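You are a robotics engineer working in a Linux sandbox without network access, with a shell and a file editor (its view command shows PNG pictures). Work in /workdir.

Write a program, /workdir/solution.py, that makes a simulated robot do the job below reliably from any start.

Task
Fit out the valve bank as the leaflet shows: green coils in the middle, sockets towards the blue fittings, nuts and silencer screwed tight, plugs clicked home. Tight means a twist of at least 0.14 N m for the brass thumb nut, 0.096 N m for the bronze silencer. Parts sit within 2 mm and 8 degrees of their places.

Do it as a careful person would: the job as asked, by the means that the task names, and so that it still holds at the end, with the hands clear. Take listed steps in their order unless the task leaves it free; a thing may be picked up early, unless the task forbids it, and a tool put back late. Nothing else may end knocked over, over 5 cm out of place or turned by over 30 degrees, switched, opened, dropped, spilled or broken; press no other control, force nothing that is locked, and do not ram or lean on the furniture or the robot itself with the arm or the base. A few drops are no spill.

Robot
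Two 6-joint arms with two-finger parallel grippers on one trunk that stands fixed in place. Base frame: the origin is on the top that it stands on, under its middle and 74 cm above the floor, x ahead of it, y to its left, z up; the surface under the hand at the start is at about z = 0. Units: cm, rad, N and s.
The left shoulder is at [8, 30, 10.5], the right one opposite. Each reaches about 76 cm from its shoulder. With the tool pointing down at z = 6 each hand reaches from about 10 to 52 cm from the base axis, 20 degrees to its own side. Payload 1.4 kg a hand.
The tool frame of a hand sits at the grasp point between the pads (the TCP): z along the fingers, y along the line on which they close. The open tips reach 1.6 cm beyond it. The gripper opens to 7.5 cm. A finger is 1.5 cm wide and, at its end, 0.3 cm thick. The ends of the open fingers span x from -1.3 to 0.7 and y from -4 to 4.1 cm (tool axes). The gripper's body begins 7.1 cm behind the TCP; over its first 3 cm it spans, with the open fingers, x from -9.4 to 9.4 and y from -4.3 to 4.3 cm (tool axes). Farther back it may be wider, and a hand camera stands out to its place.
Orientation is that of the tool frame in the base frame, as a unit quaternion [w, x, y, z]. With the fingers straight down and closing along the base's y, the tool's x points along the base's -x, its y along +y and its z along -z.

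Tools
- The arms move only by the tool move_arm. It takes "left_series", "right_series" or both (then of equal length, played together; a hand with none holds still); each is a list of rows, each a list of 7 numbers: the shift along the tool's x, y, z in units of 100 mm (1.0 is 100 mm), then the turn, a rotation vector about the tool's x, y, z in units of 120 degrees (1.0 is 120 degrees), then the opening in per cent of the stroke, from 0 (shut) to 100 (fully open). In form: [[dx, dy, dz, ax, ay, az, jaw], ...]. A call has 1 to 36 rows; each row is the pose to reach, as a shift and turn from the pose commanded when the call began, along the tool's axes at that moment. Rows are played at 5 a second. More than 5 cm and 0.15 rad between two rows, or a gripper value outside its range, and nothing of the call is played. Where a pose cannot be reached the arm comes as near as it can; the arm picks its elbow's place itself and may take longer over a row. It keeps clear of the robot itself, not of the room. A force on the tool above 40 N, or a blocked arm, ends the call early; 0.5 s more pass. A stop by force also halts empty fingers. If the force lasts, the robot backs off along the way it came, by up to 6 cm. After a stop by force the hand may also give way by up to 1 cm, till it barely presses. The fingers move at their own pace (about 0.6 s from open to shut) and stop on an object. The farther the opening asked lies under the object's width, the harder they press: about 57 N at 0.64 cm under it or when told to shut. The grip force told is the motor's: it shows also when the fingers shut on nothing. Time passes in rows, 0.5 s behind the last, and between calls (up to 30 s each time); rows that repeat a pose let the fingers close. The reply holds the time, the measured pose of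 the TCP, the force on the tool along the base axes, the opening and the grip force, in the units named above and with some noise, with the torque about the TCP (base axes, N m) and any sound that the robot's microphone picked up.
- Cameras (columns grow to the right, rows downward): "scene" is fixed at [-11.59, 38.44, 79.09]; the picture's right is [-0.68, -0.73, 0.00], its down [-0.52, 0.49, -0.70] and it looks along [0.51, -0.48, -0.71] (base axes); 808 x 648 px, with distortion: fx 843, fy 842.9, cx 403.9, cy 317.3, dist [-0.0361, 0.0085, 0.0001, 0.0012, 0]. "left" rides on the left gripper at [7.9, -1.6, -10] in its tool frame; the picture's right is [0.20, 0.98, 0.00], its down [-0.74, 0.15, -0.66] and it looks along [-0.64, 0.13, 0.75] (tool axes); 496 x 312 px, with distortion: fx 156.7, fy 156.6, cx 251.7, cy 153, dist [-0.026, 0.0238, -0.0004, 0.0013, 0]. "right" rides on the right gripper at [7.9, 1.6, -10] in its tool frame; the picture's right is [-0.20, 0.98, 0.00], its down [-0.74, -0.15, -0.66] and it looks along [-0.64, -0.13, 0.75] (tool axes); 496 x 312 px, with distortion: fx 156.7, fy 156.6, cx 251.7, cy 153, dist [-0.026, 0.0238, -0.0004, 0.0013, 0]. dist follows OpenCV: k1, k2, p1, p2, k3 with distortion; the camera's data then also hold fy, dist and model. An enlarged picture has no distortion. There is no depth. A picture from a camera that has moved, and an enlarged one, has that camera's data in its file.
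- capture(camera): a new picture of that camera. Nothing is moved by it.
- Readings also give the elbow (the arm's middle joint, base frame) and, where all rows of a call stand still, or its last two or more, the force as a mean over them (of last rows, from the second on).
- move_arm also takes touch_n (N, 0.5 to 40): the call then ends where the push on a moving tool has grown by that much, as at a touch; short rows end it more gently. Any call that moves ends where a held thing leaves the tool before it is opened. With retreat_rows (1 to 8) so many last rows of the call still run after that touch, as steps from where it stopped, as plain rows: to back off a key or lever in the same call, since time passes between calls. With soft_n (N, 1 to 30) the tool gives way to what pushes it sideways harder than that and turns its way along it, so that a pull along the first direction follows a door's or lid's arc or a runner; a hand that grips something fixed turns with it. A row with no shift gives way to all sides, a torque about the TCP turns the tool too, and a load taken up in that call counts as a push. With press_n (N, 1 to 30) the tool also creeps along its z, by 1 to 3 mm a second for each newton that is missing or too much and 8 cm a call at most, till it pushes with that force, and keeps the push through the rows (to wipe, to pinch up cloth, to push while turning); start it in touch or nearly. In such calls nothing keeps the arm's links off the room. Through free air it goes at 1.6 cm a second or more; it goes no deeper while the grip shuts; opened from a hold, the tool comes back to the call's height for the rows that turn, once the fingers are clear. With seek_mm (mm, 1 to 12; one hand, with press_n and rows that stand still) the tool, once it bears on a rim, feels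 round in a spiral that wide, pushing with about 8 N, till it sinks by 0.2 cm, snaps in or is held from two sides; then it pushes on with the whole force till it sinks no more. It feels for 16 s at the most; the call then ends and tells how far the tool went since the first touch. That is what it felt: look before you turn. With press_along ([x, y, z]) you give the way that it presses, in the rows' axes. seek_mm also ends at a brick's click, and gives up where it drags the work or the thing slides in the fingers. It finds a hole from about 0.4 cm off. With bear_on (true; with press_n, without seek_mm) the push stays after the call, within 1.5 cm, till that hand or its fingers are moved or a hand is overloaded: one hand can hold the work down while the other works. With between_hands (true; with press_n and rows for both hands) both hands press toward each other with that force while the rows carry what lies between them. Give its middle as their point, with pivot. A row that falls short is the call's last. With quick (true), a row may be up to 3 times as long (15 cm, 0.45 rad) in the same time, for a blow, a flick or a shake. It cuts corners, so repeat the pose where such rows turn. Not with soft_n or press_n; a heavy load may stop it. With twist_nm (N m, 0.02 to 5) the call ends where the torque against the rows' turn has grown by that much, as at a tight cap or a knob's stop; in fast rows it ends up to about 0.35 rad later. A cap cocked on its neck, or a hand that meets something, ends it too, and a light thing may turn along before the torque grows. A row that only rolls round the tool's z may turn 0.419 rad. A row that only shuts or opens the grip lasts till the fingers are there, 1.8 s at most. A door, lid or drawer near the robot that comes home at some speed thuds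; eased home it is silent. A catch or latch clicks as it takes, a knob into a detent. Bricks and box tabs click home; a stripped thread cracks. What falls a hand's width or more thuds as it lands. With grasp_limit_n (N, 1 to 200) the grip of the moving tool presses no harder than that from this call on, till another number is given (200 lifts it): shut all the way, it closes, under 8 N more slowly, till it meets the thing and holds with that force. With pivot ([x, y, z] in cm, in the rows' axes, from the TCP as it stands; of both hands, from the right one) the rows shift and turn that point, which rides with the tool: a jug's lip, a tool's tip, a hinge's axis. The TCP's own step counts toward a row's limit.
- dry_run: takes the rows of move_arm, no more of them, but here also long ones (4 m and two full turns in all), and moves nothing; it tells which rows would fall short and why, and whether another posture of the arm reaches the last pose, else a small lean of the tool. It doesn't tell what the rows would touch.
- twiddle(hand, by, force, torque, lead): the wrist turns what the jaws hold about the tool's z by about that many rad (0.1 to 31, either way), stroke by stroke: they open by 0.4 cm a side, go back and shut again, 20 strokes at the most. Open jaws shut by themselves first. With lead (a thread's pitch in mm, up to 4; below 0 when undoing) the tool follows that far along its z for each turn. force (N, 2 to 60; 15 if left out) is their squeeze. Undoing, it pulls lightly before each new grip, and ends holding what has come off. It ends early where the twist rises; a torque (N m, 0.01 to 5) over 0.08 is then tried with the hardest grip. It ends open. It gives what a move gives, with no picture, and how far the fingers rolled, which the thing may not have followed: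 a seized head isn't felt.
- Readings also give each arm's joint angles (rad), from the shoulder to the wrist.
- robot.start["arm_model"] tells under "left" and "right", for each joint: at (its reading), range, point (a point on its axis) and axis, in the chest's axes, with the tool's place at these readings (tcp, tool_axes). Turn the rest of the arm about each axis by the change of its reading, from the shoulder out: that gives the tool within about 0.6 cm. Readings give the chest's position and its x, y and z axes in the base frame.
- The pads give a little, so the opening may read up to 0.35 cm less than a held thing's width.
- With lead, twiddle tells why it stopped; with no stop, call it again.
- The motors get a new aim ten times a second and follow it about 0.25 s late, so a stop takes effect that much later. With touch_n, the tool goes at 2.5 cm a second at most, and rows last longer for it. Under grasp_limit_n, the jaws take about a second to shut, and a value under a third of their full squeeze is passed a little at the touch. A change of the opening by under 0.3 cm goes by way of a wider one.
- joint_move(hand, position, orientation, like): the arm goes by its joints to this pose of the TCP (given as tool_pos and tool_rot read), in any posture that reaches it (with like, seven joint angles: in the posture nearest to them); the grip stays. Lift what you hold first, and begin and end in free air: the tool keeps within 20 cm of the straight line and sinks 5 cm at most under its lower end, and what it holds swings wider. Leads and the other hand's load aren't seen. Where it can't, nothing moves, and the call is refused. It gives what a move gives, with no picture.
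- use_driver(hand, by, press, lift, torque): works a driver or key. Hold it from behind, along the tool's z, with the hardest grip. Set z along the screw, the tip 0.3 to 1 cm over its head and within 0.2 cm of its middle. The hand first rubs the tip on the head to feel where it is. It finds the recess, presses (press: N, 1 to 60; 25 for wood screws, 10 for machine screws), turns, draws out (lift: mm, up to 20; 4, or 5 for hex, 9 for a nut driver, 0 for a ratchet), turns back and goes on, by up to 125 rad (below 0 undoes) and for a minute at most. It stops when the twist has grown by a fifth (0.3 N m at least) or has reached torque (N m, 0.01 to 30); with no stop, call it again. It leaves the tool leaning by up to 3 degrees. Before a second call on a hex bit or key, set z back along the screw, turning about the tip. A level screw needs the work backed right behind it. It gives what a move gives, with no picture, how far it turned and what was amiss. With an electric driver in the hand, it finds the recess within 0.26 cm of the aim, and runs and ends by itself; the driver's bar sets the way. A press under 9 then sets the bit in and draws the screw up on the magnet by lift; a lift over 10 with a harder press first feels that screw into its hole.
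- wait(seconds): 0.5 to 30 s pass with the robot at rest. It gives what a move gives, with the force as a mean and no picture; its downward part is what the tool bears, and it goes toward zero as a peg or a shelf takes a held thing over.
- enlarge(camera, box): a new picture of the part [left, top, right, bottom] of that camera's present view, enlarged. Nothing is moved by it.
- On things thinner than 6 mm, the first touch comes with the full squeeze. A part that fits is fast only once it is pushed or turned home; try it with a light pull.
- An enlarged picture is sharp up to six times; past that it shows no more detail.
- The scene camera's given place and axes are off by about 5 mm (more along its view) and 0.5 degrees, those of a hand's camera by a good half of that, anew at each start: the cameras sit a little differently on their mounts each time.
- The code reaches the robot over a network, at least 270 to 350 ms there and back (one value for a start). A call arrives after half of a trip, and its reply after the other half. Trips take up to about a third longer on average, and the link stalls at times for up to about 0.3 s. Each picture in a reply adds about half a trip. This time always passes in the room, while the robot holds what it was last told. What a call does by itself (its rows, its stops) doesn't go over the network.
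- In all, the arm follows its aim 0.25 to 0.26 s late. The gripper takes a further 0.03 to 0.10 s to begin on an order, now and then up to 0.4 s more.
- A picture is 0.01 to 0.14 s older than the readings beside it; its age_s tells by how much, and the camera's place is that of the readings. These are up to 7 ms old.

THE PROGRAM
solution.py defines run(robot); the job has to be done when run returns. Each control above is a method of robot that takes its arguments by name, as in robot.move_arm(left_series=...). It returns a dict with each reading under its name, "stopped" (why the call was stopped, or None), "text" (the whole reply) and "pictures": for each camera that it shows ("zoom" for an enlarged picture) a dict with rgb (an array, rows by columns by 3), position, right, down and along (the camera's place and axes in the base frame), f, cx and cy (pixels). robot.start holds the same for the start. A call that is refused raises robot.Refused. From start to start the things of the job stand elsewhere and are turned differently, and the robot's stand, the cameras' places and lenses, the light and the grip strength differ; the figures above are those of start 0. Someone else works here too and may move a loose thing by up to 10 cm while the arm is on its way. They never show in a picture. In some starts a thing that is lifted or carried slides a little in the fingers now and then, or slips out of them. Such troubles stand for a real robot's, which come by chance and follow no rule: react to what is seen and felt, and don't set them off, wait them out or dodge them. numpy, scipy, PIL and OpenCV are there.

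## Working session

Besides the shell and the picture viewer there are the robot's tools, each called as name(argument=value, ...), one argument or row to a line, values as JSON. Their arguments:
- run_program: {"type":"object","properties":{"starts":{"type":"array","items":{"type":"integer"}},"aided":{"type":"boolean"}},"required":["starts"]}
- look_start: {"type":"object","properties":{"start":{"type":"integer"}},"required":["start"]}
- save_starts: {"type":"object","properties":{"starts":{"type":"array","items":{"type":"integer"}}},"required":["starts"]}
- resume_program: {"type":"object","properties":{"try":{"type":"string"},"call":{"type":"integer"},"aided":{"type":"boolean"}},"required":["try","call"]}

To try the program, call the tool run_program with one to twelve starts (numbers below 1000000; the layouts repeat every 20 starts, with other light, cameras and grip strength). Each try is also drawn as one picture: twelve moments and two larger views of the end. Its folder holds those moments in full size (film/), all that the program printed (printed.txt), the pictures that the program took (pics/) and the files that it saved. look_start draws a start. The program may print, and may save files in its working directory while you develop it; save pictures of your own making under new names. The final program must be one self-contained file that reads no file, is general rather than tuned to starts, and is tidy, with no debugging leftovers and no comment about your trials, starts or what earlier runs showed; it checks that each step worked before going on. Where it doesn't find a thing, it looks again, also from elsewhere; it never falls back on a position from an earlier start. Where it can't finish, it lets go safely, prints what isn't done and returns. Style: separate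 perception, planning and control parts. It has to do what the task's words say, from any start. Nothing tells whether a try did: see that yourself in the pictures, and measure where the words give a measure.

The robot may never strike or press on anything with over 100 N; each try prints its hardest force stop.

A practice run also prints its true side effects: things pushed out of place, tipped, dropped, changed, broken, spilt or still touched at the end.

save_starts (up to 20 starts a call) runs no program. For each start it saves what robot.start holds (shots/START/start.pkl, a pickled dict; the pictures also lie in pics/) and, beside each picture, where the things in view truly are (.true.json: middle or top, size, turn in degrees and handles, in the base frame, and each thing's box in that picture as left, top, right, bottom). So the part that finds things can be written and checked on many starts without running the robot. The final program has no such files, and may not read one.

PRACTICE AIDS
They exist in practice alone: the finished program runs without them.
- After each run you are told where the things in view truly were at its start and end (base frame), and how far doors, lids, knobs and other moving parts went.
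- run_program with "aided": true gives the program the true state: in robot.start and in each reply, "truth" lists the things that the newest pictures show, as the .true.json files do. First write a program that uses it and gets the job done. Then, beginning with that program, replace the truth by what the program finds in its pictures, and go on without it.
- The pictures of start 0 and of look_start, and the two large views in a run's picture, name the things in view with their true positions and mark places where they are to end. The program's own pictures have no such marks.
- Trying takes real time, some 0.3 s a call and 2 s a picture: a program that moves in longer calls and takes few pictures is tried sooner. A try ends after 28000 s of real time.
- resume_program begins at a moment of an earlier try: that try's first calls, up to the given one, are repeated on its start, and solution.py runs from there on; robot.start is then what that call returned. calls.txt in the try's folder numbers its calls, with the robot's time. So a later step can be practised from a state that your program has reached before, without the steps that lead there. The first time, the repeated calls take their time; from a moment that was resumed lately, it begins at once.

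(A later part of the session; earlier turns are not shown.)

run_program(
  starts=[8],
)

```text
start 8: the program ran to its end; ended at 54 s after 53 calls; force stops 0; side effects: none; picture: runs/005_start8/film.png
truly, at the start (base frame, cm): black valve coil middle [29.9, 21.0, 3.0], turned -90.0 degrees; green valve coil middle [29.9, 27.5, 3.0], turned -90.0 degrees; green valve coil middle [41.4, 21.0, 3.0], turned -90.0 degrees; black valve coil middle [41.4, 27.5, 3.0], turned -90.0 degrees; brass thumb nut middle [51.2, -21.2, 0.7], turned -174.0 degrees; brass thumb nut middle [38.7, -5.2, 2.2], turned -79.0 degrees; brass thumb nut middle [38.2, 9.8, 2.2], turned -1.0 degrees; brass thumb nut middle [46.9, -16.3, 2.2], turned -101.0 degrees; orange indicator plug middle [40.3, -24.4, 3.2], turned -136.0 degrees; orange indicator plug middle [38.1, -19.8, 3.2], turned -105.0 degrees; orange indicator plug middle [23.3, -16.9, 3.2], turned 7.0 degrees; orange indicator plug middle [48.3, -6.3, 3.2], turned -158.0 degrees; bronze silencer middle [45.4, -24.0, 3.3], turned -87.0 degrees; grey work shirt middle [33.8, -42.1, 4.6], its own corners (two of the hem, then the upper outer ends) [[43.3, -46.3, 0.2], [40.4, -44.5, 0.2], [43.5, -38.2, 3.1], [43.3, -39.4, 0.4]], the middle of its top edge [28.0, -39.9, 8.0], 12% lying open; blue work shirt middle [32.6, 48.8, 4.4], its own corners (two of the hem, then the upper outer ends) [[23.3, 48.0, 0.3], [33.6, 50.5, 0.2], [24.5, 36.4, 1.2], [25.8, 54.7, 0.1]], the middle of its top edge [43.4, 45.6, 0.5], 12% lying open; valve board middle [35.9, 2.5, 1.4], turned -90.0 degrees
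truly, at the end (base frame, cm): black valve coil middle [29.9, 21.0, 3.0], turned -90.0 degrees; green valve coil middle [29.9, 27.5, 3.0], turned -90.0 degrees; green valve coil middle [41.4, 21.0, 3.0], turned -90.0 degrees; black valve coil middle [41.4, 27.5, 3.0], turned -90.0 degrees; brass thumb nut middle [51.2, -21.2, 0.7], turned -174.0 degrees; brass thumb nut middle [38.7, -5.2, 2.2], turned -79.0 degrees; brass thumb nut middle [38.2, 9.8, 2.2], turned -1.0 degrees; brass thumb nut middle [46.9, -16.3, 2.2], turned -101.0 degrees; orange indicator plug middle [40.3, -24.4, 3.2], turned -136.0 degrees; orange indicator plug middle [38.1, -19.8, 3.2], turned -105.0 degrees; orange indicator plug middle [23.3, -16.9, 3.2], turned 7.0 degrees; orange indicator plug middle [48.3, -6.3, 3.2], turned -158.0 degrees; bronze silencer middle [45.4, -24.0, 3.3], turned -87.0 degrees; valve manifold middle [29.7, 2.5, 4.8], turned -90.0 degrees; valve board middle [35.9, 2.5, 1.4], turned -90.0 degrees; grey work shirt middle [33.8, -42.1, 4.6], its own corners (two of the hem, then the upper outer ends) [[43.3, -46.3, 0.2], [40.4, -44.5, 0.2], [43.5, -38.2, 3.1], [43.3, -39.4, 0.4]], the middle of its top edge [28.0, -39.9, 8.0], 12% lying open
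.0
[-0.1, 0, 0] [ 0.27  0.23 -0.35] [ 0.3 -0.5 -0.6] 34.6 [-2.1, 1.4, -1.5] [] 1.2
[-0.1, 0, 0] [ 0.2   0.16 -0.3 ] [ 0.3 -0.5 -0.5] 35.7 [-1.5, 0.2, -0.3] [] 1.0
[-0.1, 0, 0] [ 0.12  0.17 -0.28] [ 0.3 -0.5 -0.6] 36.8 [-8.4, 4.5, -5.2] [] 1.2
[0, 0, 0.1] [ 0.1   0.1  -0.31] [ 0.3 -0.6 -0.5] 37.8 [-0.3, 0.2, 0.7] [] 1.9
[0, 0, 0.1] [ 0.14  0.15 -0.2 ] [ 0.2 -0.5 -0.5] 38.9 [0.2, -0.5, 1.3] [] 0.9
[0, 0, 0.1] [ 0.16  0.14 -0.18] [ 0.2 -0.3 -0.5] 40.0 [0.3, -0.3, 0.8] [] 0.9
[0, 0, 0.1] [0.15 0.19 0.01] [ 0.2 -0.3 -0.6] 41.0 [-4.5, 2.1, -1.8] [] 0.9
[0, 0, 0.1] [0.13 0.16 0.07] [ 0.2 -0.5 -0.6] 42.0 [-0.5, -0.4, 1.2] [] 0.9
[0, 0, 0.1] [0.05 0.11 0.12] [ 0.5 -0.6 -0.6] 43.1 [0.1, -0.3, 0.9] [] 1.8
[0, 0, 0.1] [0.05 0.11 0.12] [ 0.5 -0.6 -0.6] 44.1 [-0.1, 0.6, 0.9] [] 0.9
[0, 0, 0.1] [0.08 0.12 0.25] [ 0.5 -0.6 -0.5] 45.2 [0.3, -0.1, 0.3] [] 1.0
[0, 0, -0.1] [0.08 0.13 0.26] [ 0.5 -0.5 -0.5] 46.2 [-0.6, -0.8, 1.0] [] 1.0
[0, 0, -0.1] [0.09 0.13 0.25] [ 0.5 -0.5 -0.5] 47.3 [-1.4, 0.5, 0.3] [] 0.9
[0, 0, -0.1] [0.08 0.13 0.21] [ 0.5 -0.5 -0.5] 48.4 [-2.8, 0.9, -1.2] [] 1.7
[0, 0, -0.1] [0.04 0.11 0.08] [ 0.5 -0.6 -0.5] 49.4 [-3.1, 2.3, -1.9] [] 0.9
[0, 0, -0.1] [ 0.01  0.16 -0.01] [ 0.5 -0.6 -0.5] 50.4 [-2.0, 1.2, -0.8] [] 1.0
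[0, 0, -0.1] [-0.04  0.09 -0.16] [ 0.5 -0.7 -0.5] 51.5 [-1.0, 0.8, -0.1] [] 0.9
[0, 0, -0.1] [-0.05  0.09 -0.16] [ 0.5 -0.7 -0.5] 52.5 [-2.2, 0.7, -1.3] [] 0.9
[0, 0, -0.1] [ 0.    0.11 -0.28] [ 0.5 -0.6 -0.5] 53.6 [-2.3, 1.3, -1.0] [] 1.9
t: 53.6
left_tool_pos: [32.94, 9.86, 13.02]
left_tool_rot: [0.0, -0.001, 1.0, -0.004]
left_wrist_force: [-2.3, 1.3, -1.0]
left_ft_torque: [-0.05, 0.0, -0.01]
left_gripper_width: 7.51
left_grasp_force: 0.0
left_joint angles: [0.569, 0.389, 0.0, 1.337, 1.41, 1.566, 0.571]
left_elbow: [16.15, 23.54, 34.71]
right_tool_pos: [39.87, -29.62, 11.9]
right_tool_rot: [-0.015, 0.002, 1.0, 0.003]
right_wrist_force: [-0.4, -0.1, 0.2]
right_ft_torque: [0.02, -0.02, -0.03]
right_gripper_width: 7.52
right_grasp_force: 0.1
right_joint angles: [0.007, 0.463, 0.0, 1.281, 1.426, 1.566, 0.01]
right_elbow: [20.09, -29.71, 33.93]
left joints allow a turn about the tool's z of: [2.793, -1.396]
chest position: [0.01, 0.0, 10.5]
chest axes: [[1.0, 0.0, 0.0], [0.0, 1.0, 0.0], [0.0, 0.0, 1.0]]
left hand would fall short: row 1 (row 1: joint 4 at its end (1 is at the shoulder); short by 7.2 cm and 0.0 rad; no clear posture reaches the last pose from here; it does with the tool turned by [-0.192, -0.192, 0.0] rad about the base axes)
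```

```bash
cd /workdir; ls runs; cat runs/005*/printed.txt
```

```text
002_start1
003_start2
004_start2
005_start8
jm [-0.06 -0.25 -0.26] [ 0.   0.6 -0.3] 1.3 [-5.2, 3.9, -4.9] [] 1.2
t: 1.3
left_tool_pos: [32.94, 9.75, 12.74]
left_tool_rot: [-0.005, 0.003, 1.0, 0.0]
left_wrist_force: [-5.2, 3.9, -4.9]
left_ft_torque: [-0.11, -0.07, -0.07]
left_gripper_width: 7.51
left_grasp_force: 0.1
left_joint angles: [0.571, 0.403, 0.0, 1.33, 1.415, 1.566, 0.564]
left_elbow: [16.73, 23.17, 34.67]
right_tool_pos: [39.86, -29.66, 11.91]
right_tool_rot: [-0.014, 0.002, 1.0, 0.003]
right_wrist_force: [2.5, 0.2, 0.7]
right_ft_torque: [-0.02, 0.01, -0.02]
right_gripper_width: 7.52
right_grasp_force: 0.0
right_joint angles: [0.005, 0.463, 0.0, 1.283, 1.426, 1.566, 0.01]
right_elbow: [20.09, -29.71, 33.93]
chest position: [0.01, 0.0, 10.5]
chest axes: [[1.0, 0.0, 0.0], [0.0, 1.0, 0.0], [0.0, 0.0, 1.0]]
[0, 0, 0] [-0.04 -0.02 -0.02] [ 0.2 -0.2  0. ] 3.3 [1.8, -1.5, -0.1] [] 1.0
[0, 0.1, 0] [-0.11  0.21 -0.09] [ 0.2 -0.1 -0.2] 4.3 [1.8, -1.8, 1.2] [] 0.9
[0, 0.1, 0] [-0.1  0.2 -0.1] [ 0.2 -0.1 -0.2] 5.4 [1.5, -1.0, 0.5] [] 1.0
[0, 0.1, 0] [-0.12  0.29 -0.13] [ 0.3 -0.2 -0.3] 6.4 [1.8, -0.7, 0.6] [] 1.9
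[0, 0.1, 0] [-0.06  0.39 -0.1 ] [ 0.1 -0.1 -0.5] 7.5 [0.7, -1.7, -3.8] [] 0.9
[0, 0.1, 0] [-0.12  0.55 -0.13] [ 0.2 -0.2 -0.5] 8.5 [1.3, -1.8, -0.8] [] 0.8
[0, 0.1, 0] [ 0.03  0.71 -0.15] [ 0.1 -0.1 -0.5] 9.6 [4.8, -3.5, 2.0] [] 1.0
[0, 0.1, 0] [ 0.04  0.7  -0.13] [ 0.1 -0.  -0.5] 10.6 [1.3, -1.6, 1.0] [] 0.9
[0, 0.1, 0] [-0.03  0.82 -0.1 ] [ 0.1 -0.  -0.5] 11.6 [1.3, -2.0, 0.9] [] 1.9
[0, -0.1, 0] [-0.03  0.82 -0.1 ] [ 0.1 -0.  -0.5] 12.7 [1.6, -1.4, 1.2] [] 0.9
[0, -0.1, 0] [-0.    0.78 -0.1 ] [ 0.1 -0.  -0.3] 13.7 [0.9, -1.0, 0.8] [] 0.8
[0, -0.1, 0] [ 0.01  0.75 -0.11] [ 0.1 -0.  -0.3] 14.8 [0.2, 0.2, -0.6] [] 0.8
[0, -0.1, 0] [ 0.05  0.7  -0.12] [ 0.1 -0.1 -0.2] 15.8 [1.2, -1.0, -0.1] [] 0.9
[0, -0.1, 0] [ 0.07  0.65 -0.1 ] [ 0.1 -0.  -0.2] 16.9 [-0.7, 0.4, -0.8] [] 1.9
[0, -0.1, 0] [ 0.1   0.61 -0.11] [ 0.1 -0.1 -0.2] 17.9 [0.2, 0.3, -0.3] [] 1.0
[0, -0.1, 0] [ 0.13  0.47 -0.16] [ 0.2 -0.1 -0.2] 18.9 [-1.1, 1.5, -1.0] [] 1.0
[0, -0.1, 0] [ 0.1   0.31 -0.27] [ 0.3 -0.3 -0.2] 20.0 [-1.8, 1.6, -1.7] [] 1.0
[0.1, 0, 0] [ 0.09  0.31 -0.27] [ 0.3 -0.3 -0.2] 21.1 [-1.4, 1.2, 0.0] [] 0.9
[0.1, 0, 0] [ 0.1   0.3  -0.26] [ 0.3 -0.3 -0.2] 22.1 [1.5, -0.5, 0.5] [] 1.8
[0.1, 0, 0] [ 0.19  0.24 -0.27] [ 0.3 -0.3 -0.3] 23.1 [1.5, -1.2, 0.8] [] 0.9
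[0.1, 0, 0] [0.4  0.33 0.  ] [ 0.   0.  -0.3] 24.2 [1.5, 0.4, 0.5] [] 1.0
[0.1, 0, 0] [ 0.4   0.34 -0.01] [ 0.   0.  -0.3] 25.2 [2.0, -1.1, 1.3] [] 1.0
[0.1, 0, 0] [ 0.51  0.29 -0.07] [ 0.1 -0.  -0.3] 26.3 [-1.8, 2.9, -2.1] [] 1.0
[0.1, 0, 0] [ 0.6   0.3  -0.08] [ 0.1 -0.  -0.3] 27.3 [2.8, -1.0, -0.1] [] 1.8
[0.1, 0, 0] [ 0.75  0.27 -0.1 ] [ 0.1 -0.  -0.3] 28.4 [2.4, -0.6, 1.4] [] 0.9
[-0.1, 0, 0] [ 0.74  0.29 -0.09] [ 0.1 -0.  -0.3] 29.4 [1.2, 0.2, -0.5] [] 0.9
[-0.1, 0, 0] [ 0.72  0.31 -0.09] [ 0.1 -0.  -0.5] 30.5 [-0.7, 1.0, -2.1] [] 0.9
[-0.1, 0, 0] [ 0.61  0.22 -0.25] [ 0.2 -0.2 -0.3] 31.5 [0.8, 0.3, -0.6] [] 1.0
[-0.1, 0, 0] [ 0.52  0.28 -0.25] [ 0.3 -0.2 -0.5] 32.5 [-1.2, 0.5, -0.8] [] 1.8
[-0.1, 0, 0] [ 0.46  0.23 -0.31] [ 0.3 -0.5 -0.5] 33.6 [-2.1, 1.6, -1.7] [] 1.0
[-0.1, 0, 0] [ 0.27  0.23 -0.35] [ 0.3 -0.5 -0.6] 34.6 [-2.1, 1.4, -1.5] [] 1.2
[-0.1, 0, 0] [ 0.2   0.16 -0.3 ] [ 0.3 -0.5 -0.5] 35.7 [-1.5, 0.2, -0.3] [] 1.0
[-0.1, 0, 0] [ 0.12  0.17 -0.28] [ 0.3 -0.5 -0.6] 36.8 [-8.4, 4.5, -5.2] [] 1.2
[0, 0, 0.1] [ 0.1   0.1  -0.31] [ 0.3 -0.6 -0.5] 37.8 [-0.3, 0.2, 0.7] [] 1.9
[0, 0, 0.1] [ 0.14  0.15 -0.2 ] [ 0.2 -0.5 -0.5] 38.9 [0.2, -0.5, 1.3] [] 0.9
[0, 0, 0.1] [ 0.16  0.14 -0.18] [ 0.2 -0.3 -0.5] 40.0 [0.3, -0.3, 0.8] [] 0.9
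[0, 0, 0.1] [0.15 0.19 0.01] [ 0.2 -0.3 -0.6] 41.0 [-4.5, 2.1, -1.8] [] 0.9
[0, 0, 0.1] [0.13 0.16 0.07] [ 0.2 -0.5 -0.6] 42.0 [-0.5, -0.4, 1.2] [] 0.9
[0, 0, 0.1] [0.05 0.11 0.12] [ 0.5 -0.6 -0.6] 43.1 [0.1, -0.3, 0.9] [] 1.8
[0, 0, 0.1] [0.05 0.11 0.12] [ 0.5 -0.6 -0.6] 44.1 [-0.1, 0.6, 0.9] [] 0.9
[0, 0, 0.1] [0.08 0.12 0.25] [ 0.5 -0.6 -0.5] 45.2 [0.3, -0.1, 0.3] [] 1.0
[0, 0, -0.1] [0.08 0.13 0.26] [ 0.5 -0.5 -0.5] 46.2 [-0.6, -0.8, 1.0] [] 1.0
[0, 0, -0.1] [0.09 0.13 0.25] [ 0.5 -0.5 -0.5] 47.3 [-1.4, 0.5, 0.3] [] 0.9
[0, 0, -0.1] [0.08 0.13 0.21] [ 0.5 -0.5 -0.5] 48.4 [-2.8, 0.9, -1.2] [] 1.7
[0, 0, -0.1] [0.04 0.11 0.08] [ 0.5 -0.6 -0.5] 49.4 [-3.1, 2.3, -1.9] [] 0.9
[0, 0, -0.1] [ 0.01  0.16 -0.01] [ 0.5 -0.6 -0.5] 50.4 [-2.0, 1.2, -0.8] [] 1.0
[0, 0, -0.1] [-0.04  0.09 -0.16] [ 0.5 -0.7 -0.5] 51.5 [-1.0, 0.8, -0.1] [] 0.9
[0, 0, -0.1] [-0.05  0.09 -0.16] [ 0.5 -0.7 -0.5] 52.5 [-2.2, 0.7, -1.3] [] 0.9
[0, 0, -0.1] [ 0.    0.11 -0.28] [ 0.5 -0.6 -0.5] 53.6 [-2.3, 1.3, -1.0] [] 1.9
t: 53.6
left_tool_pos: [32.94, 9.86, 13.02]
left_tool_rot: [0.0, -0.001, 1.0, -0.004]
left_wrist_force: [-2.3, 1.3, -1.0]
left_ft_torque: [-0.05, 0.0, -0.01]
left_gripper_width: 7.51
left_grasp_force: 0.0
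left_joint angles: [0.569, 0.389, 0.0, 1.337, 1.41, 1.566, 0.571]
left_elbow: [16.15, 23.54, 34.71]
right_tool_pos: [39.87, -29.62, 11.9]
right_tool_rot: [-0.015, 0.002, 1.0, 0.003]
right_wrist_force: [-0.4, -0.1, 0.2]
right_ft_torque: [0.02, -0.02, -0.03]
right_gripper_width: 7.52
right_grasp_force: 0.1
right_joint angles: [0.007, 0.463, 0.0, 1.281, 1.426, 1.566, 0.01]
right_elbow: [20.09, -29.71, 33.93]
left joints allow a turn about the tool's z of: [2.793, -1.396]
chest position: [0.01, 0.0, 10.5]
chest axes: [[1.0, 0.0, 0.0], [0.0, 1.0, 0.0], [0.0, 0.0, 1.0]]
left hand would fall short: row 1 (row 1: joint 4 at its end (1 is at the shoulder); short by 7.2 cm and 0.0 rad; no clear posture reaches the last pose from here; it does with the tool turned by [-0.192, -0.192, 0.0] rad about the base axes)
```

```bash
cd /workdir; ls runs/005*/ runs/005*/pics; python3 - <<'E'
import cv2,glob,numpy as np
f=sorted(glob.glob('runs/005_start8/pics/*.png'))
im=[cv2.resize(cv2.imread(x),None,fx=1.6,fy=1.6,interpolation=cv2.INTER_CUBIC) for x in f[3:5]]
cv2.imwrite('v/a.png',np.hstack(im))
E
```

```text
runs/005_start8/:
calls.txt
film
film.png
log.pkl
pics
printed.txt
solution.py

runs/005_start8/pics:
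000_left.json
000_left.png
000_right.json
000_right.png
000_scene.json
000_scene.png
002_left.json
002_left.png
003_zoom.json
003_zoom.png
```

View /workdir/v/a.png

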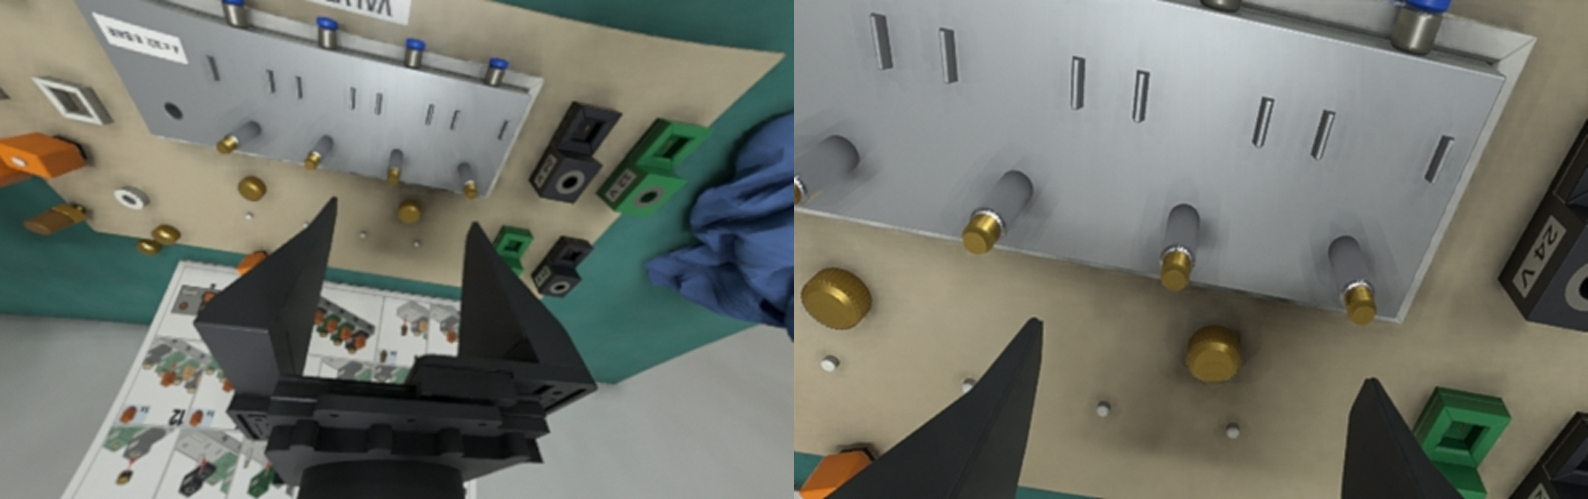

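```bash
cd /workdir/dev; cat > ex2.py <<'E'
def proj(p,X):
    d=np.asarray(X,float)-p['position'];z=d@p['along']
    return np.array([p['cx']+p['f']*(d@p['right'])/z,p['cy']+p['f']*(d@p['down'])/z])
def run(robot):
    out=[]
    sc=robot.start['pictures']['scene']
    def zoom(X,name,t=None):
        u=proj(sc,X)
        u=np.clip(u,[68,55],[740,593])
        r=robot.enlarge(camera='scene',box=[int(u[0]-60),int(u[1]-48),int(u[0]+60),int(u[1]+48)])
        out.append((name,t,r['pictures']['zoom']))
    tr=robot.start['truth']
    if isinstance(tr,dict): tr=tr['things']
    for t in tr:
        if t['name'].startswith('valve board'):
            c=np.array(t['centre'])
            for dy in(-9,0,9): zoom(c+[-6,dy,3],'manifold',t)
        elif 'shirt' not in t['name'] and 'valve m' not in t['name'] and 'leaflet' not in t['name'] and (t['tilt'] or 'silencer' in t['name'] or 'green' in t['name']): zoom(t['centre'],t['name'],t)
    for h in('left','right'):
        p=np.array(robot.start[h+'_tool_pos'])
        zoom(p+[0,0,3],h);zoom(p+[-3,0,10],h)
    pickle.dump((robot.start,out),open('log.pkl','wb'))
E
cat base.py ex2.py > ../solution.py
```

```text
(no output)
```

run_program(
  starts=[17,15,0],
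  aided=true,
)

```text
start 17: the program ran to its end; ended at 6 s after 12 calls; force stops 0; side effects: none; picture: runs/006_start17/film.png
truly, at the start (base frame, cm): black valve coil middle [24.9, 16.0, 3.0], turned -90.0 degrees; green valve coil middle [23.1, 23.7, 3.0], turned -55.0 degrees; green valve coil middle [39.5, 13.3, 3.0], turned 131.0 degrees; black valve coil middle [36.4, 22.5, 3.0], turned -90.0 degrees; brass thumb nut middle [32.7, 1.1, 2.2], turned 140.0 degrees; brass thumb nut middle [33.5, -12.9, 2.2], turned 58.0 degrees; brass thumb nut middle [41.0, -25.8, 2.2], turned 79.0 degrees; brass thumb nut middle [26.1, -23.6, 2.2], turned -113.0 degrees; orange indicator plug middle [15.1, -26.4, 1.1], turned -90.0 degrees; orange indicator plug middle [33.4, -22.1, 3.2], turned -78.0 degrees; orange indicator plug middle [14.8, -20.1, 1.1], turned -88.0 degrees; orange indicator plug middle [28.9, -18.0, 3.2], turned -76.0 degrees; bronze silencer middle [46.7, -18.9, 0.9], turned -177.0 degrees; blue work shirt middle [27.6, 43.8, 4.4], its own corners (two of the hem, then the upper outer ends) [[18.3, 43.0, 0.3], [28.6, 45.5, 0.2], [19.5, 31.4, 1.2], [20.8, 49.7, 0.1]], the middle of its top edge [38.4, 40.6, 0.5], 12% lying open; grey work shirt middle [28.8, -47.1, 4.6], its own corners (two of the hem, then the upper outer ends) [[38.3, -51.3, 0.2], [35.4, -49.5, 0.2], [38.5, -43.2, 3.1], [38.3, -44.4, 0.4]], the middle of its top edge [23.0, -44.9, 8.0], 12% lying open; valve board middle [30.9, -2.5, 1.4], turned -90.0 degrees
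truly, at the end (base frame, cm): black valve coil middle [24.9, 16.0, 3.0], turned -90.0 degrees; green valve coil middle [23.1, 23.7, 3.0], turned -55.0 degrees; green valve coil middle [39.5, 13.3, 3.0], turned 131.0 degrees; black valve coil middle [36.4, 22.5, 3.0], turned -90.0 degrees; brass thumb nut middle [32.7, 1.1, 2.2], turned 140.0 degrees; brass thumb nut middle [33.5, -12.9, 2.2], turned 58.0 degrees; brass thumb nut middle [41.0, -25.8, 2.2], turned 79.0 degrees; brass thumb nut middle [26.1, -23.6, 2.2], turned -113.0 degrees; orange indicator plug middle [15.1, -26.4, 1.1], turned -90.0 degrees; orange indicator plug middle [33.4, -22.1, 3.2], turned -78.0 degrees; orange indicator plug middle [14.8, -20.1, 1.1], turned -88.0 degrees; orange indicator plug middle [28.9, -18.0, 3.2], turned -76.0 degrees; bronze silencer middle [46.7, -18.9, 0.9], turned -177.0 degrees; blue work shirt middle [27.6, 43.8, 4.4], its own corners (two of the hem, then the upper outer ends) [[18.3, 43.0, 0.3], [28.6, 45.5, 0.2], [19.5, 31.4, 1.2], [20.8, 49.7, 0.1]], the middle of its top edge [38.4, 40.6, 0.5], 12% lying open; grey work shirt middle [28.8, -47.1, 4.6], its own corners (two of the hem, then the upper outer ends) [[38.3, -51.3, 0.2], [35.4, -49.5, 0.2], [38.5, -43.2, 3.1], [38.3, -44.4, 0.4]], the middle of its top edge [23.0, -44.9, 8.0], 12% lying open; valve board middle [30.9, -2.5, 1.4], turned -90.0 degrees

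start 15: the program ran to its end; ended at 6 s after 12 calls; force stops 0; side effects: none; picture: runs/006_start15/film.png
truly, at the start (base frame, cm): black valve coil middle [24.9, 26.0, 3.0], turned -90.0 degrees; green valve coil middle [20.0, 34.0, 3.0], turned -48.0 degrees; green valve coil middle [36.4, 26.0, 3.0], turned -90.0 degrees; black valve coil middle [34.8, 32.3, 3.0], turned 33.0 degrees; brass thumb nut middle [33.3, 1.0, 2.2], turned -98.0 degrees; brass thumb nut middle [46.0, 1.9, 1.1], turned 92.0 degrees; brass thumb nut middle [43.6, -8.4, 2.2], turned -32.0 degrees; brass thumb nut middle [35.8, -3.7, 2.2], turned 87.0 degrees; orange indicator plug middle [29.8, -8.0, 3.2], turned 176.0 degrees; orange indicator plug middle [43.7, -19.8, 3.2], turned -31.0 degrees; orange indicator plug middle [14.1, -12.5, 1.1], turned 174.0 degrees; bronze silencer middle [40.8, -13.3, 3.3], turned 37.0 degrees; grey work shirt middle [28.7, -37.1, 4.6], its own corners (two of the hem, then the upper outer ends) [[38.3, -41.3, 0.2], [35.4, -39.5, 0.2], [38.5, -33.2, 3.1], [38.3, -34.4, 0.4]], the middle of its top edge [22.8, -34.8, 7.8], 12% lying open; valve board middle [30.9, 7.5, 1.4], turned -90.0 degrees; valve manifold middle [24.7, 7.5, 4.8], turned -90.0 degrees; valve leaflet middle [58.1, 8.4, 13.3], turned -89.0 degrees
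truly, at the end (base frame, cm): black valve coil middle [24.9, 26.0, 3.0], turned -90.0 degrees; green valve coil middle [20.0, 34.0, 3.0], turned -48.0 degrees; green valve coil middle [36.4, 26.0, 3.0], turned -90.0 degrees; black valve coil middle [34.8, 32.3, 3.0], turned 33.0 degrees; brass thumb nut middle [33.3, 1.0, 2.2], turned -98.0 degrees; brass thumb nut middle [46.0, 1.9, 1.1], turned 92.0 degrees; brass thumb nut middle [43.6, -8.4, 2.2], turned -32.0 degrees; brass thumb nut middle [35.8, -3.7, 2.2], turned 87.0 degrees; orange indicator plug middle [29.8, -8.0, 3.2], turned 176.0 degrees; orange indicator plug middle [43.7, -19.8, 3.2], turned -31.0 degrees; orange indicator plug middle [14.1, -12.5, 1.1], turned 174.0 degrees; bronze silencer middle [40.8, -13.3, 3.3], turned 37.0 degrees; grey work shirt middle [28.7, -37.1, 4.6], its own corners (two of the hem, then the upper outer ends) [[38.3, -41.3, 0.2], [35.4, -39.5, 0.2], [38.5, -33.2, 3.1], [38.3, -34.4, 0.4]], the middle of its top edge [22.8, -34.8, 7.8], 12% lying open; valve board middle [30.9, 7.5, 1.4], turned -90.0 degrees; valve manifold middle [24.7, 7.5, 4.8], turned -90.0 degrees; valve leaflet middle [58.1, 8.4, 13.3], turned -89.0 degrees

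start 0: the program ran to its end; ended at 6 s after 11 calls; force stops 0; side effects: none; picture: runs/006_start0/film.png
truly, at the start (base frame, cm): black valve coil middle [29.9, 11.0, 3.0], turned -90.0 degrees; green valve coil middle [29.9, 17.5, 3.0], turned -90.0 degrees; green valve coil middle [39.8, 11.2, 3.0], turned 15.0 degrees; black valve coil middle [41.4, 17.5, 3.0], turned -90.0 degrees; brass thumb nut middle [37.6, -10.0, 2.2], turned 94.0 degrees; brass thumb nut middle [20.0, -23.8, 0.7], turned 127.0 degrees; brass thumb nut middle [37.5, -22.4, 2.2], turned 103.0 degrees; brass thumb nut middle [41.6, -33.3, 2.2], turned 53.0 degrees; orange indicator plug middle [30.2, -26.5, 3.2], turned 116.0 degrees; orange indicator plug middle [48.5, -17.7, 3.2], turned 26.0 degrees; orange indicator plug middle [51.6, -26.3, 1.1], turned -30.0 degrees; orange indicator plug middle [19.2, -30.2, 1.7], turned 159.0 degrees; bronze silencer middle [23.4, -28.0, 3.3], turned 152.0 degrees; blue work shirt middle [32.6, 38.8, 4.4], its own corners (two of the hem, then the upper outer ends) [[23.3, 38.0, 0.3], [33.6, 40.5, 0.2], [24.5, 26.4, 1.2], [25.8, 44.7, 0.1]], the middle of its top edge [43.4, 35.6, 0.5], 12% lying open; grey work shirt middle [33.8, -52.1, 4.6], its own corners (two of the hem, then the upper outer ends) [[43.3, -56.3, 0.2], [40.4, -54.5, 0.2], [43.5, -48.2, 3.1], [43.3, -49.4, 0.4]], the middle of its top edge [28.0, -49.9, 8.0], 12% lying open; valve board middle [35.9, -7.5, 1.4], turned -90.0 degrees
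truly, at the end (base frame, cm): black valve coil middle [29.9, 11.0, 3.0], turned -90.0 degrees; green valve coil middle [29.9, 17.5, 3.0], turned -90.0 degrees; green valve coil middle [39.8, 11.2, 3.0], turned 15.0 degrees; black valve coil middle [41.4, 17.5, 3.0], turned -90.0 degrees; brass thumb nut middle [37.6, -10.0, 2.2], turned 94.0 degrees; brass thumb nut middle [20.0, -23.8, 0.7], turned 127.0 degrees; brass thumb nut middle [37.5, -22.4, 2.2], turned 103.0 degrees; brass thumb nut middle [41.6, -33.3, 2.2], turned 53.0 degrees; orange indicator plug middle [30.2, -26.5, 3.2], turned 116.0 degrees; orange indicator plug middle [48.5, -17.7, 3.2], turned 26.0 degrees; orange indicator plug middle [51.6, -26.3, 1.1], turned -30.0 degrees; orange indicator plug middle [19.2, -30.2, 1.7], turned 159.0 degrees; bronze silencer middle [23.4, -28.0, 3.3], turned 152.0 degrees; blue work shirt middle [32.6, 38.8, 4.4], its own corners (two of the hem, then the upper outer ends) [[23.3, 38.0, 0.3], [33.6, 40.5, 0.2], [24.5, 26.4, 1.2], [25.8, 44.7, 0.1]], the middle of its top edge [43.4, 35.6, 0.5], 12% lying open; grey work shirt middle [33.8, -52.1, 4.6], its own corners (two of the hem, then the upper outer ends) [[43.3, -56.3, 0.2], [40.4, -54.5, 0.2], [43.5, -48.2, 3.1], [43.3, -49.4, 0.4]], the middle of its top edge [28.0, -49.9, 8.0], 12% lying open; valve board middle [35.9, -7.5, 1.4], turned -90.0 degrees
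```

```bash
cd /workdir; ls -l --time-style=full-iso runs/*/log.pkl runs/*/solution.py| cut -c30-; python3 - <<'E'
import pickle,glob
for f in sorted(glob.glob('runs/00[678]*/log.pkl')):
    st,o=pickle.load(open(f,'rb'));print(f,[(i,n[:9],t and t['tilt']) for i,(n,t,p) in enumerate(o)])
print(str(st['truth'])[:600])
E
```

```text
 944 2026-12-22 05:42:41.981474917 +0000 runs/003_start2/solution.py
 948 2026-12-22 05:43:18.970917626 +0000 runs/004_start2/solution.py
0196 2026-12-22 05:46:59.725662904 +0000 runs/005_start8/log.pkl
3145 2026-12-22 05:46:00.108098343 +0000 runs/005_start8/solution.py
9293 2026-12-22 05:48:58.769182410 +0000 runs/006_start0/log.pkl
3069 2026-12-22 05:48:39.166311856 +0000 runs/006_start0/solution.py
0160 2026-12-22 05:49:08.925182319 +0000 runs/006_start15/log.pkl
3069 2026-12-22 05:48:47.175391041 +0000 runs/006_start15/solution.py
0413 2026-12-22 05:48:54.258332463 +0000 runs/006_start17/log.pkl
3069 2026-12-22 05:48:32.954675138 +0000 runs/006_start17/solution.py
runs/006_start0/log.pkl [(0, 'green val', 0), (1, 'green val', 0), (2, 'orange in', 90), (3, 'bronze si', 0), (4, 'manifold', 0), (5, 'manifold', 0), (6, 'manifold', 0), (7, 'left', None), (8, 'left', None), (9, 'right', None), (10, 'right', None)]
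runs/006_start15/log.pkl [(0, 'green val', 0), (1, 'green val', 0), (2, 'brass thu', 90), (3, 'orange in', 90), (4, 'bronze si', 0), (5, 'manifold', 0), (6, 'manifold', 0), (7, 'manifold', 0), (8, 'left', None), (9, 'left', None), (10, 'right', None), (11, 'right', None)]
runs/006_start17/log.pkl [(0, 'green val', 0), (1, 'green val', 0), (2, 'orange in', 90), (3, 'orange in', 90), (4, 'bronze si', 94), (5, 'manifold', 0), (6, 'manifold', 0), (7, 'manifold', 0), (8, 'left', None), (9, 'left', None), (10, 'right', None), (11, 'right', None)]
[{'name': 'black valve coil', 'centre': [24.9, 16.0, 3.0], 'size': [3.0, 6.4, 3.0], 'yaw': -90.0, 'tilt': 0, 'foot_top_z': [1.5, 4.5]}, {'name': 'green valve coil', 'centre': [23.1, 23.7, 3.0], 'size': [3.0, 6.4, 3.0], 'yaw': -55.0, 'tilt': 0, 'foot_top_z': [1.5, 4.5]}, {'name': 'green valve coil', 'centre': [39.5, 13.3, 3.0], 'size': [3.0, 6.4, 3.0], 'yaw': 131.0, 'tilt': 0, 'foot_top_z': [1.5, 4.5]}, {'name': 'black valve coil', 'centre': [36.4, 22.5, 3.0], 'size': [3.0, 6.4, 3.0], 'yaw': -90.0, 'tilt': 0, 'foot_top_z': [1.5, 4.5]}, {'name': 'brass thumb nut', 'centre': [32.7, 1.1, 2.2], 'si
```

```bash
cd /workdir; python3 - <<'E'
import pickle,cv2,numpy as np
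L={s:pickle.load(open(f'runs/006_start{s}/log.pkl','rb'))[1] for s in(0,15,17)}
def c(s,i,w=400): 
    im=L[s][i][2]['rgb'][...,::-1];return im[324-w//2:324+w//2,404-w//2:404+w//2]
sel=[(0,0),(0,1),(0,2),(0,3),(15,0),(15,2),(15,3),(15,4),(17,0),(17,2),(17,3),(17,4)]
ims=[c(*x) for x in sel]
cv2.imwrite('v/a.png',np.vstack([np.hstack(ims[4*i:4*i+4]) for i in range(3)]))
f=lambda s,i:L[s][i][2]['rgb'][...,::-1]
g=lambda x:np.uint8(255*(x/255.)**0.6)
cv2.imwrite('v/b.png',np.vstack([np.hstack([g(f(0,9)),g(f(15,8))]),np.hstack([f(15,5),f(15,7)])]))
E
```

```text
(no output)
```

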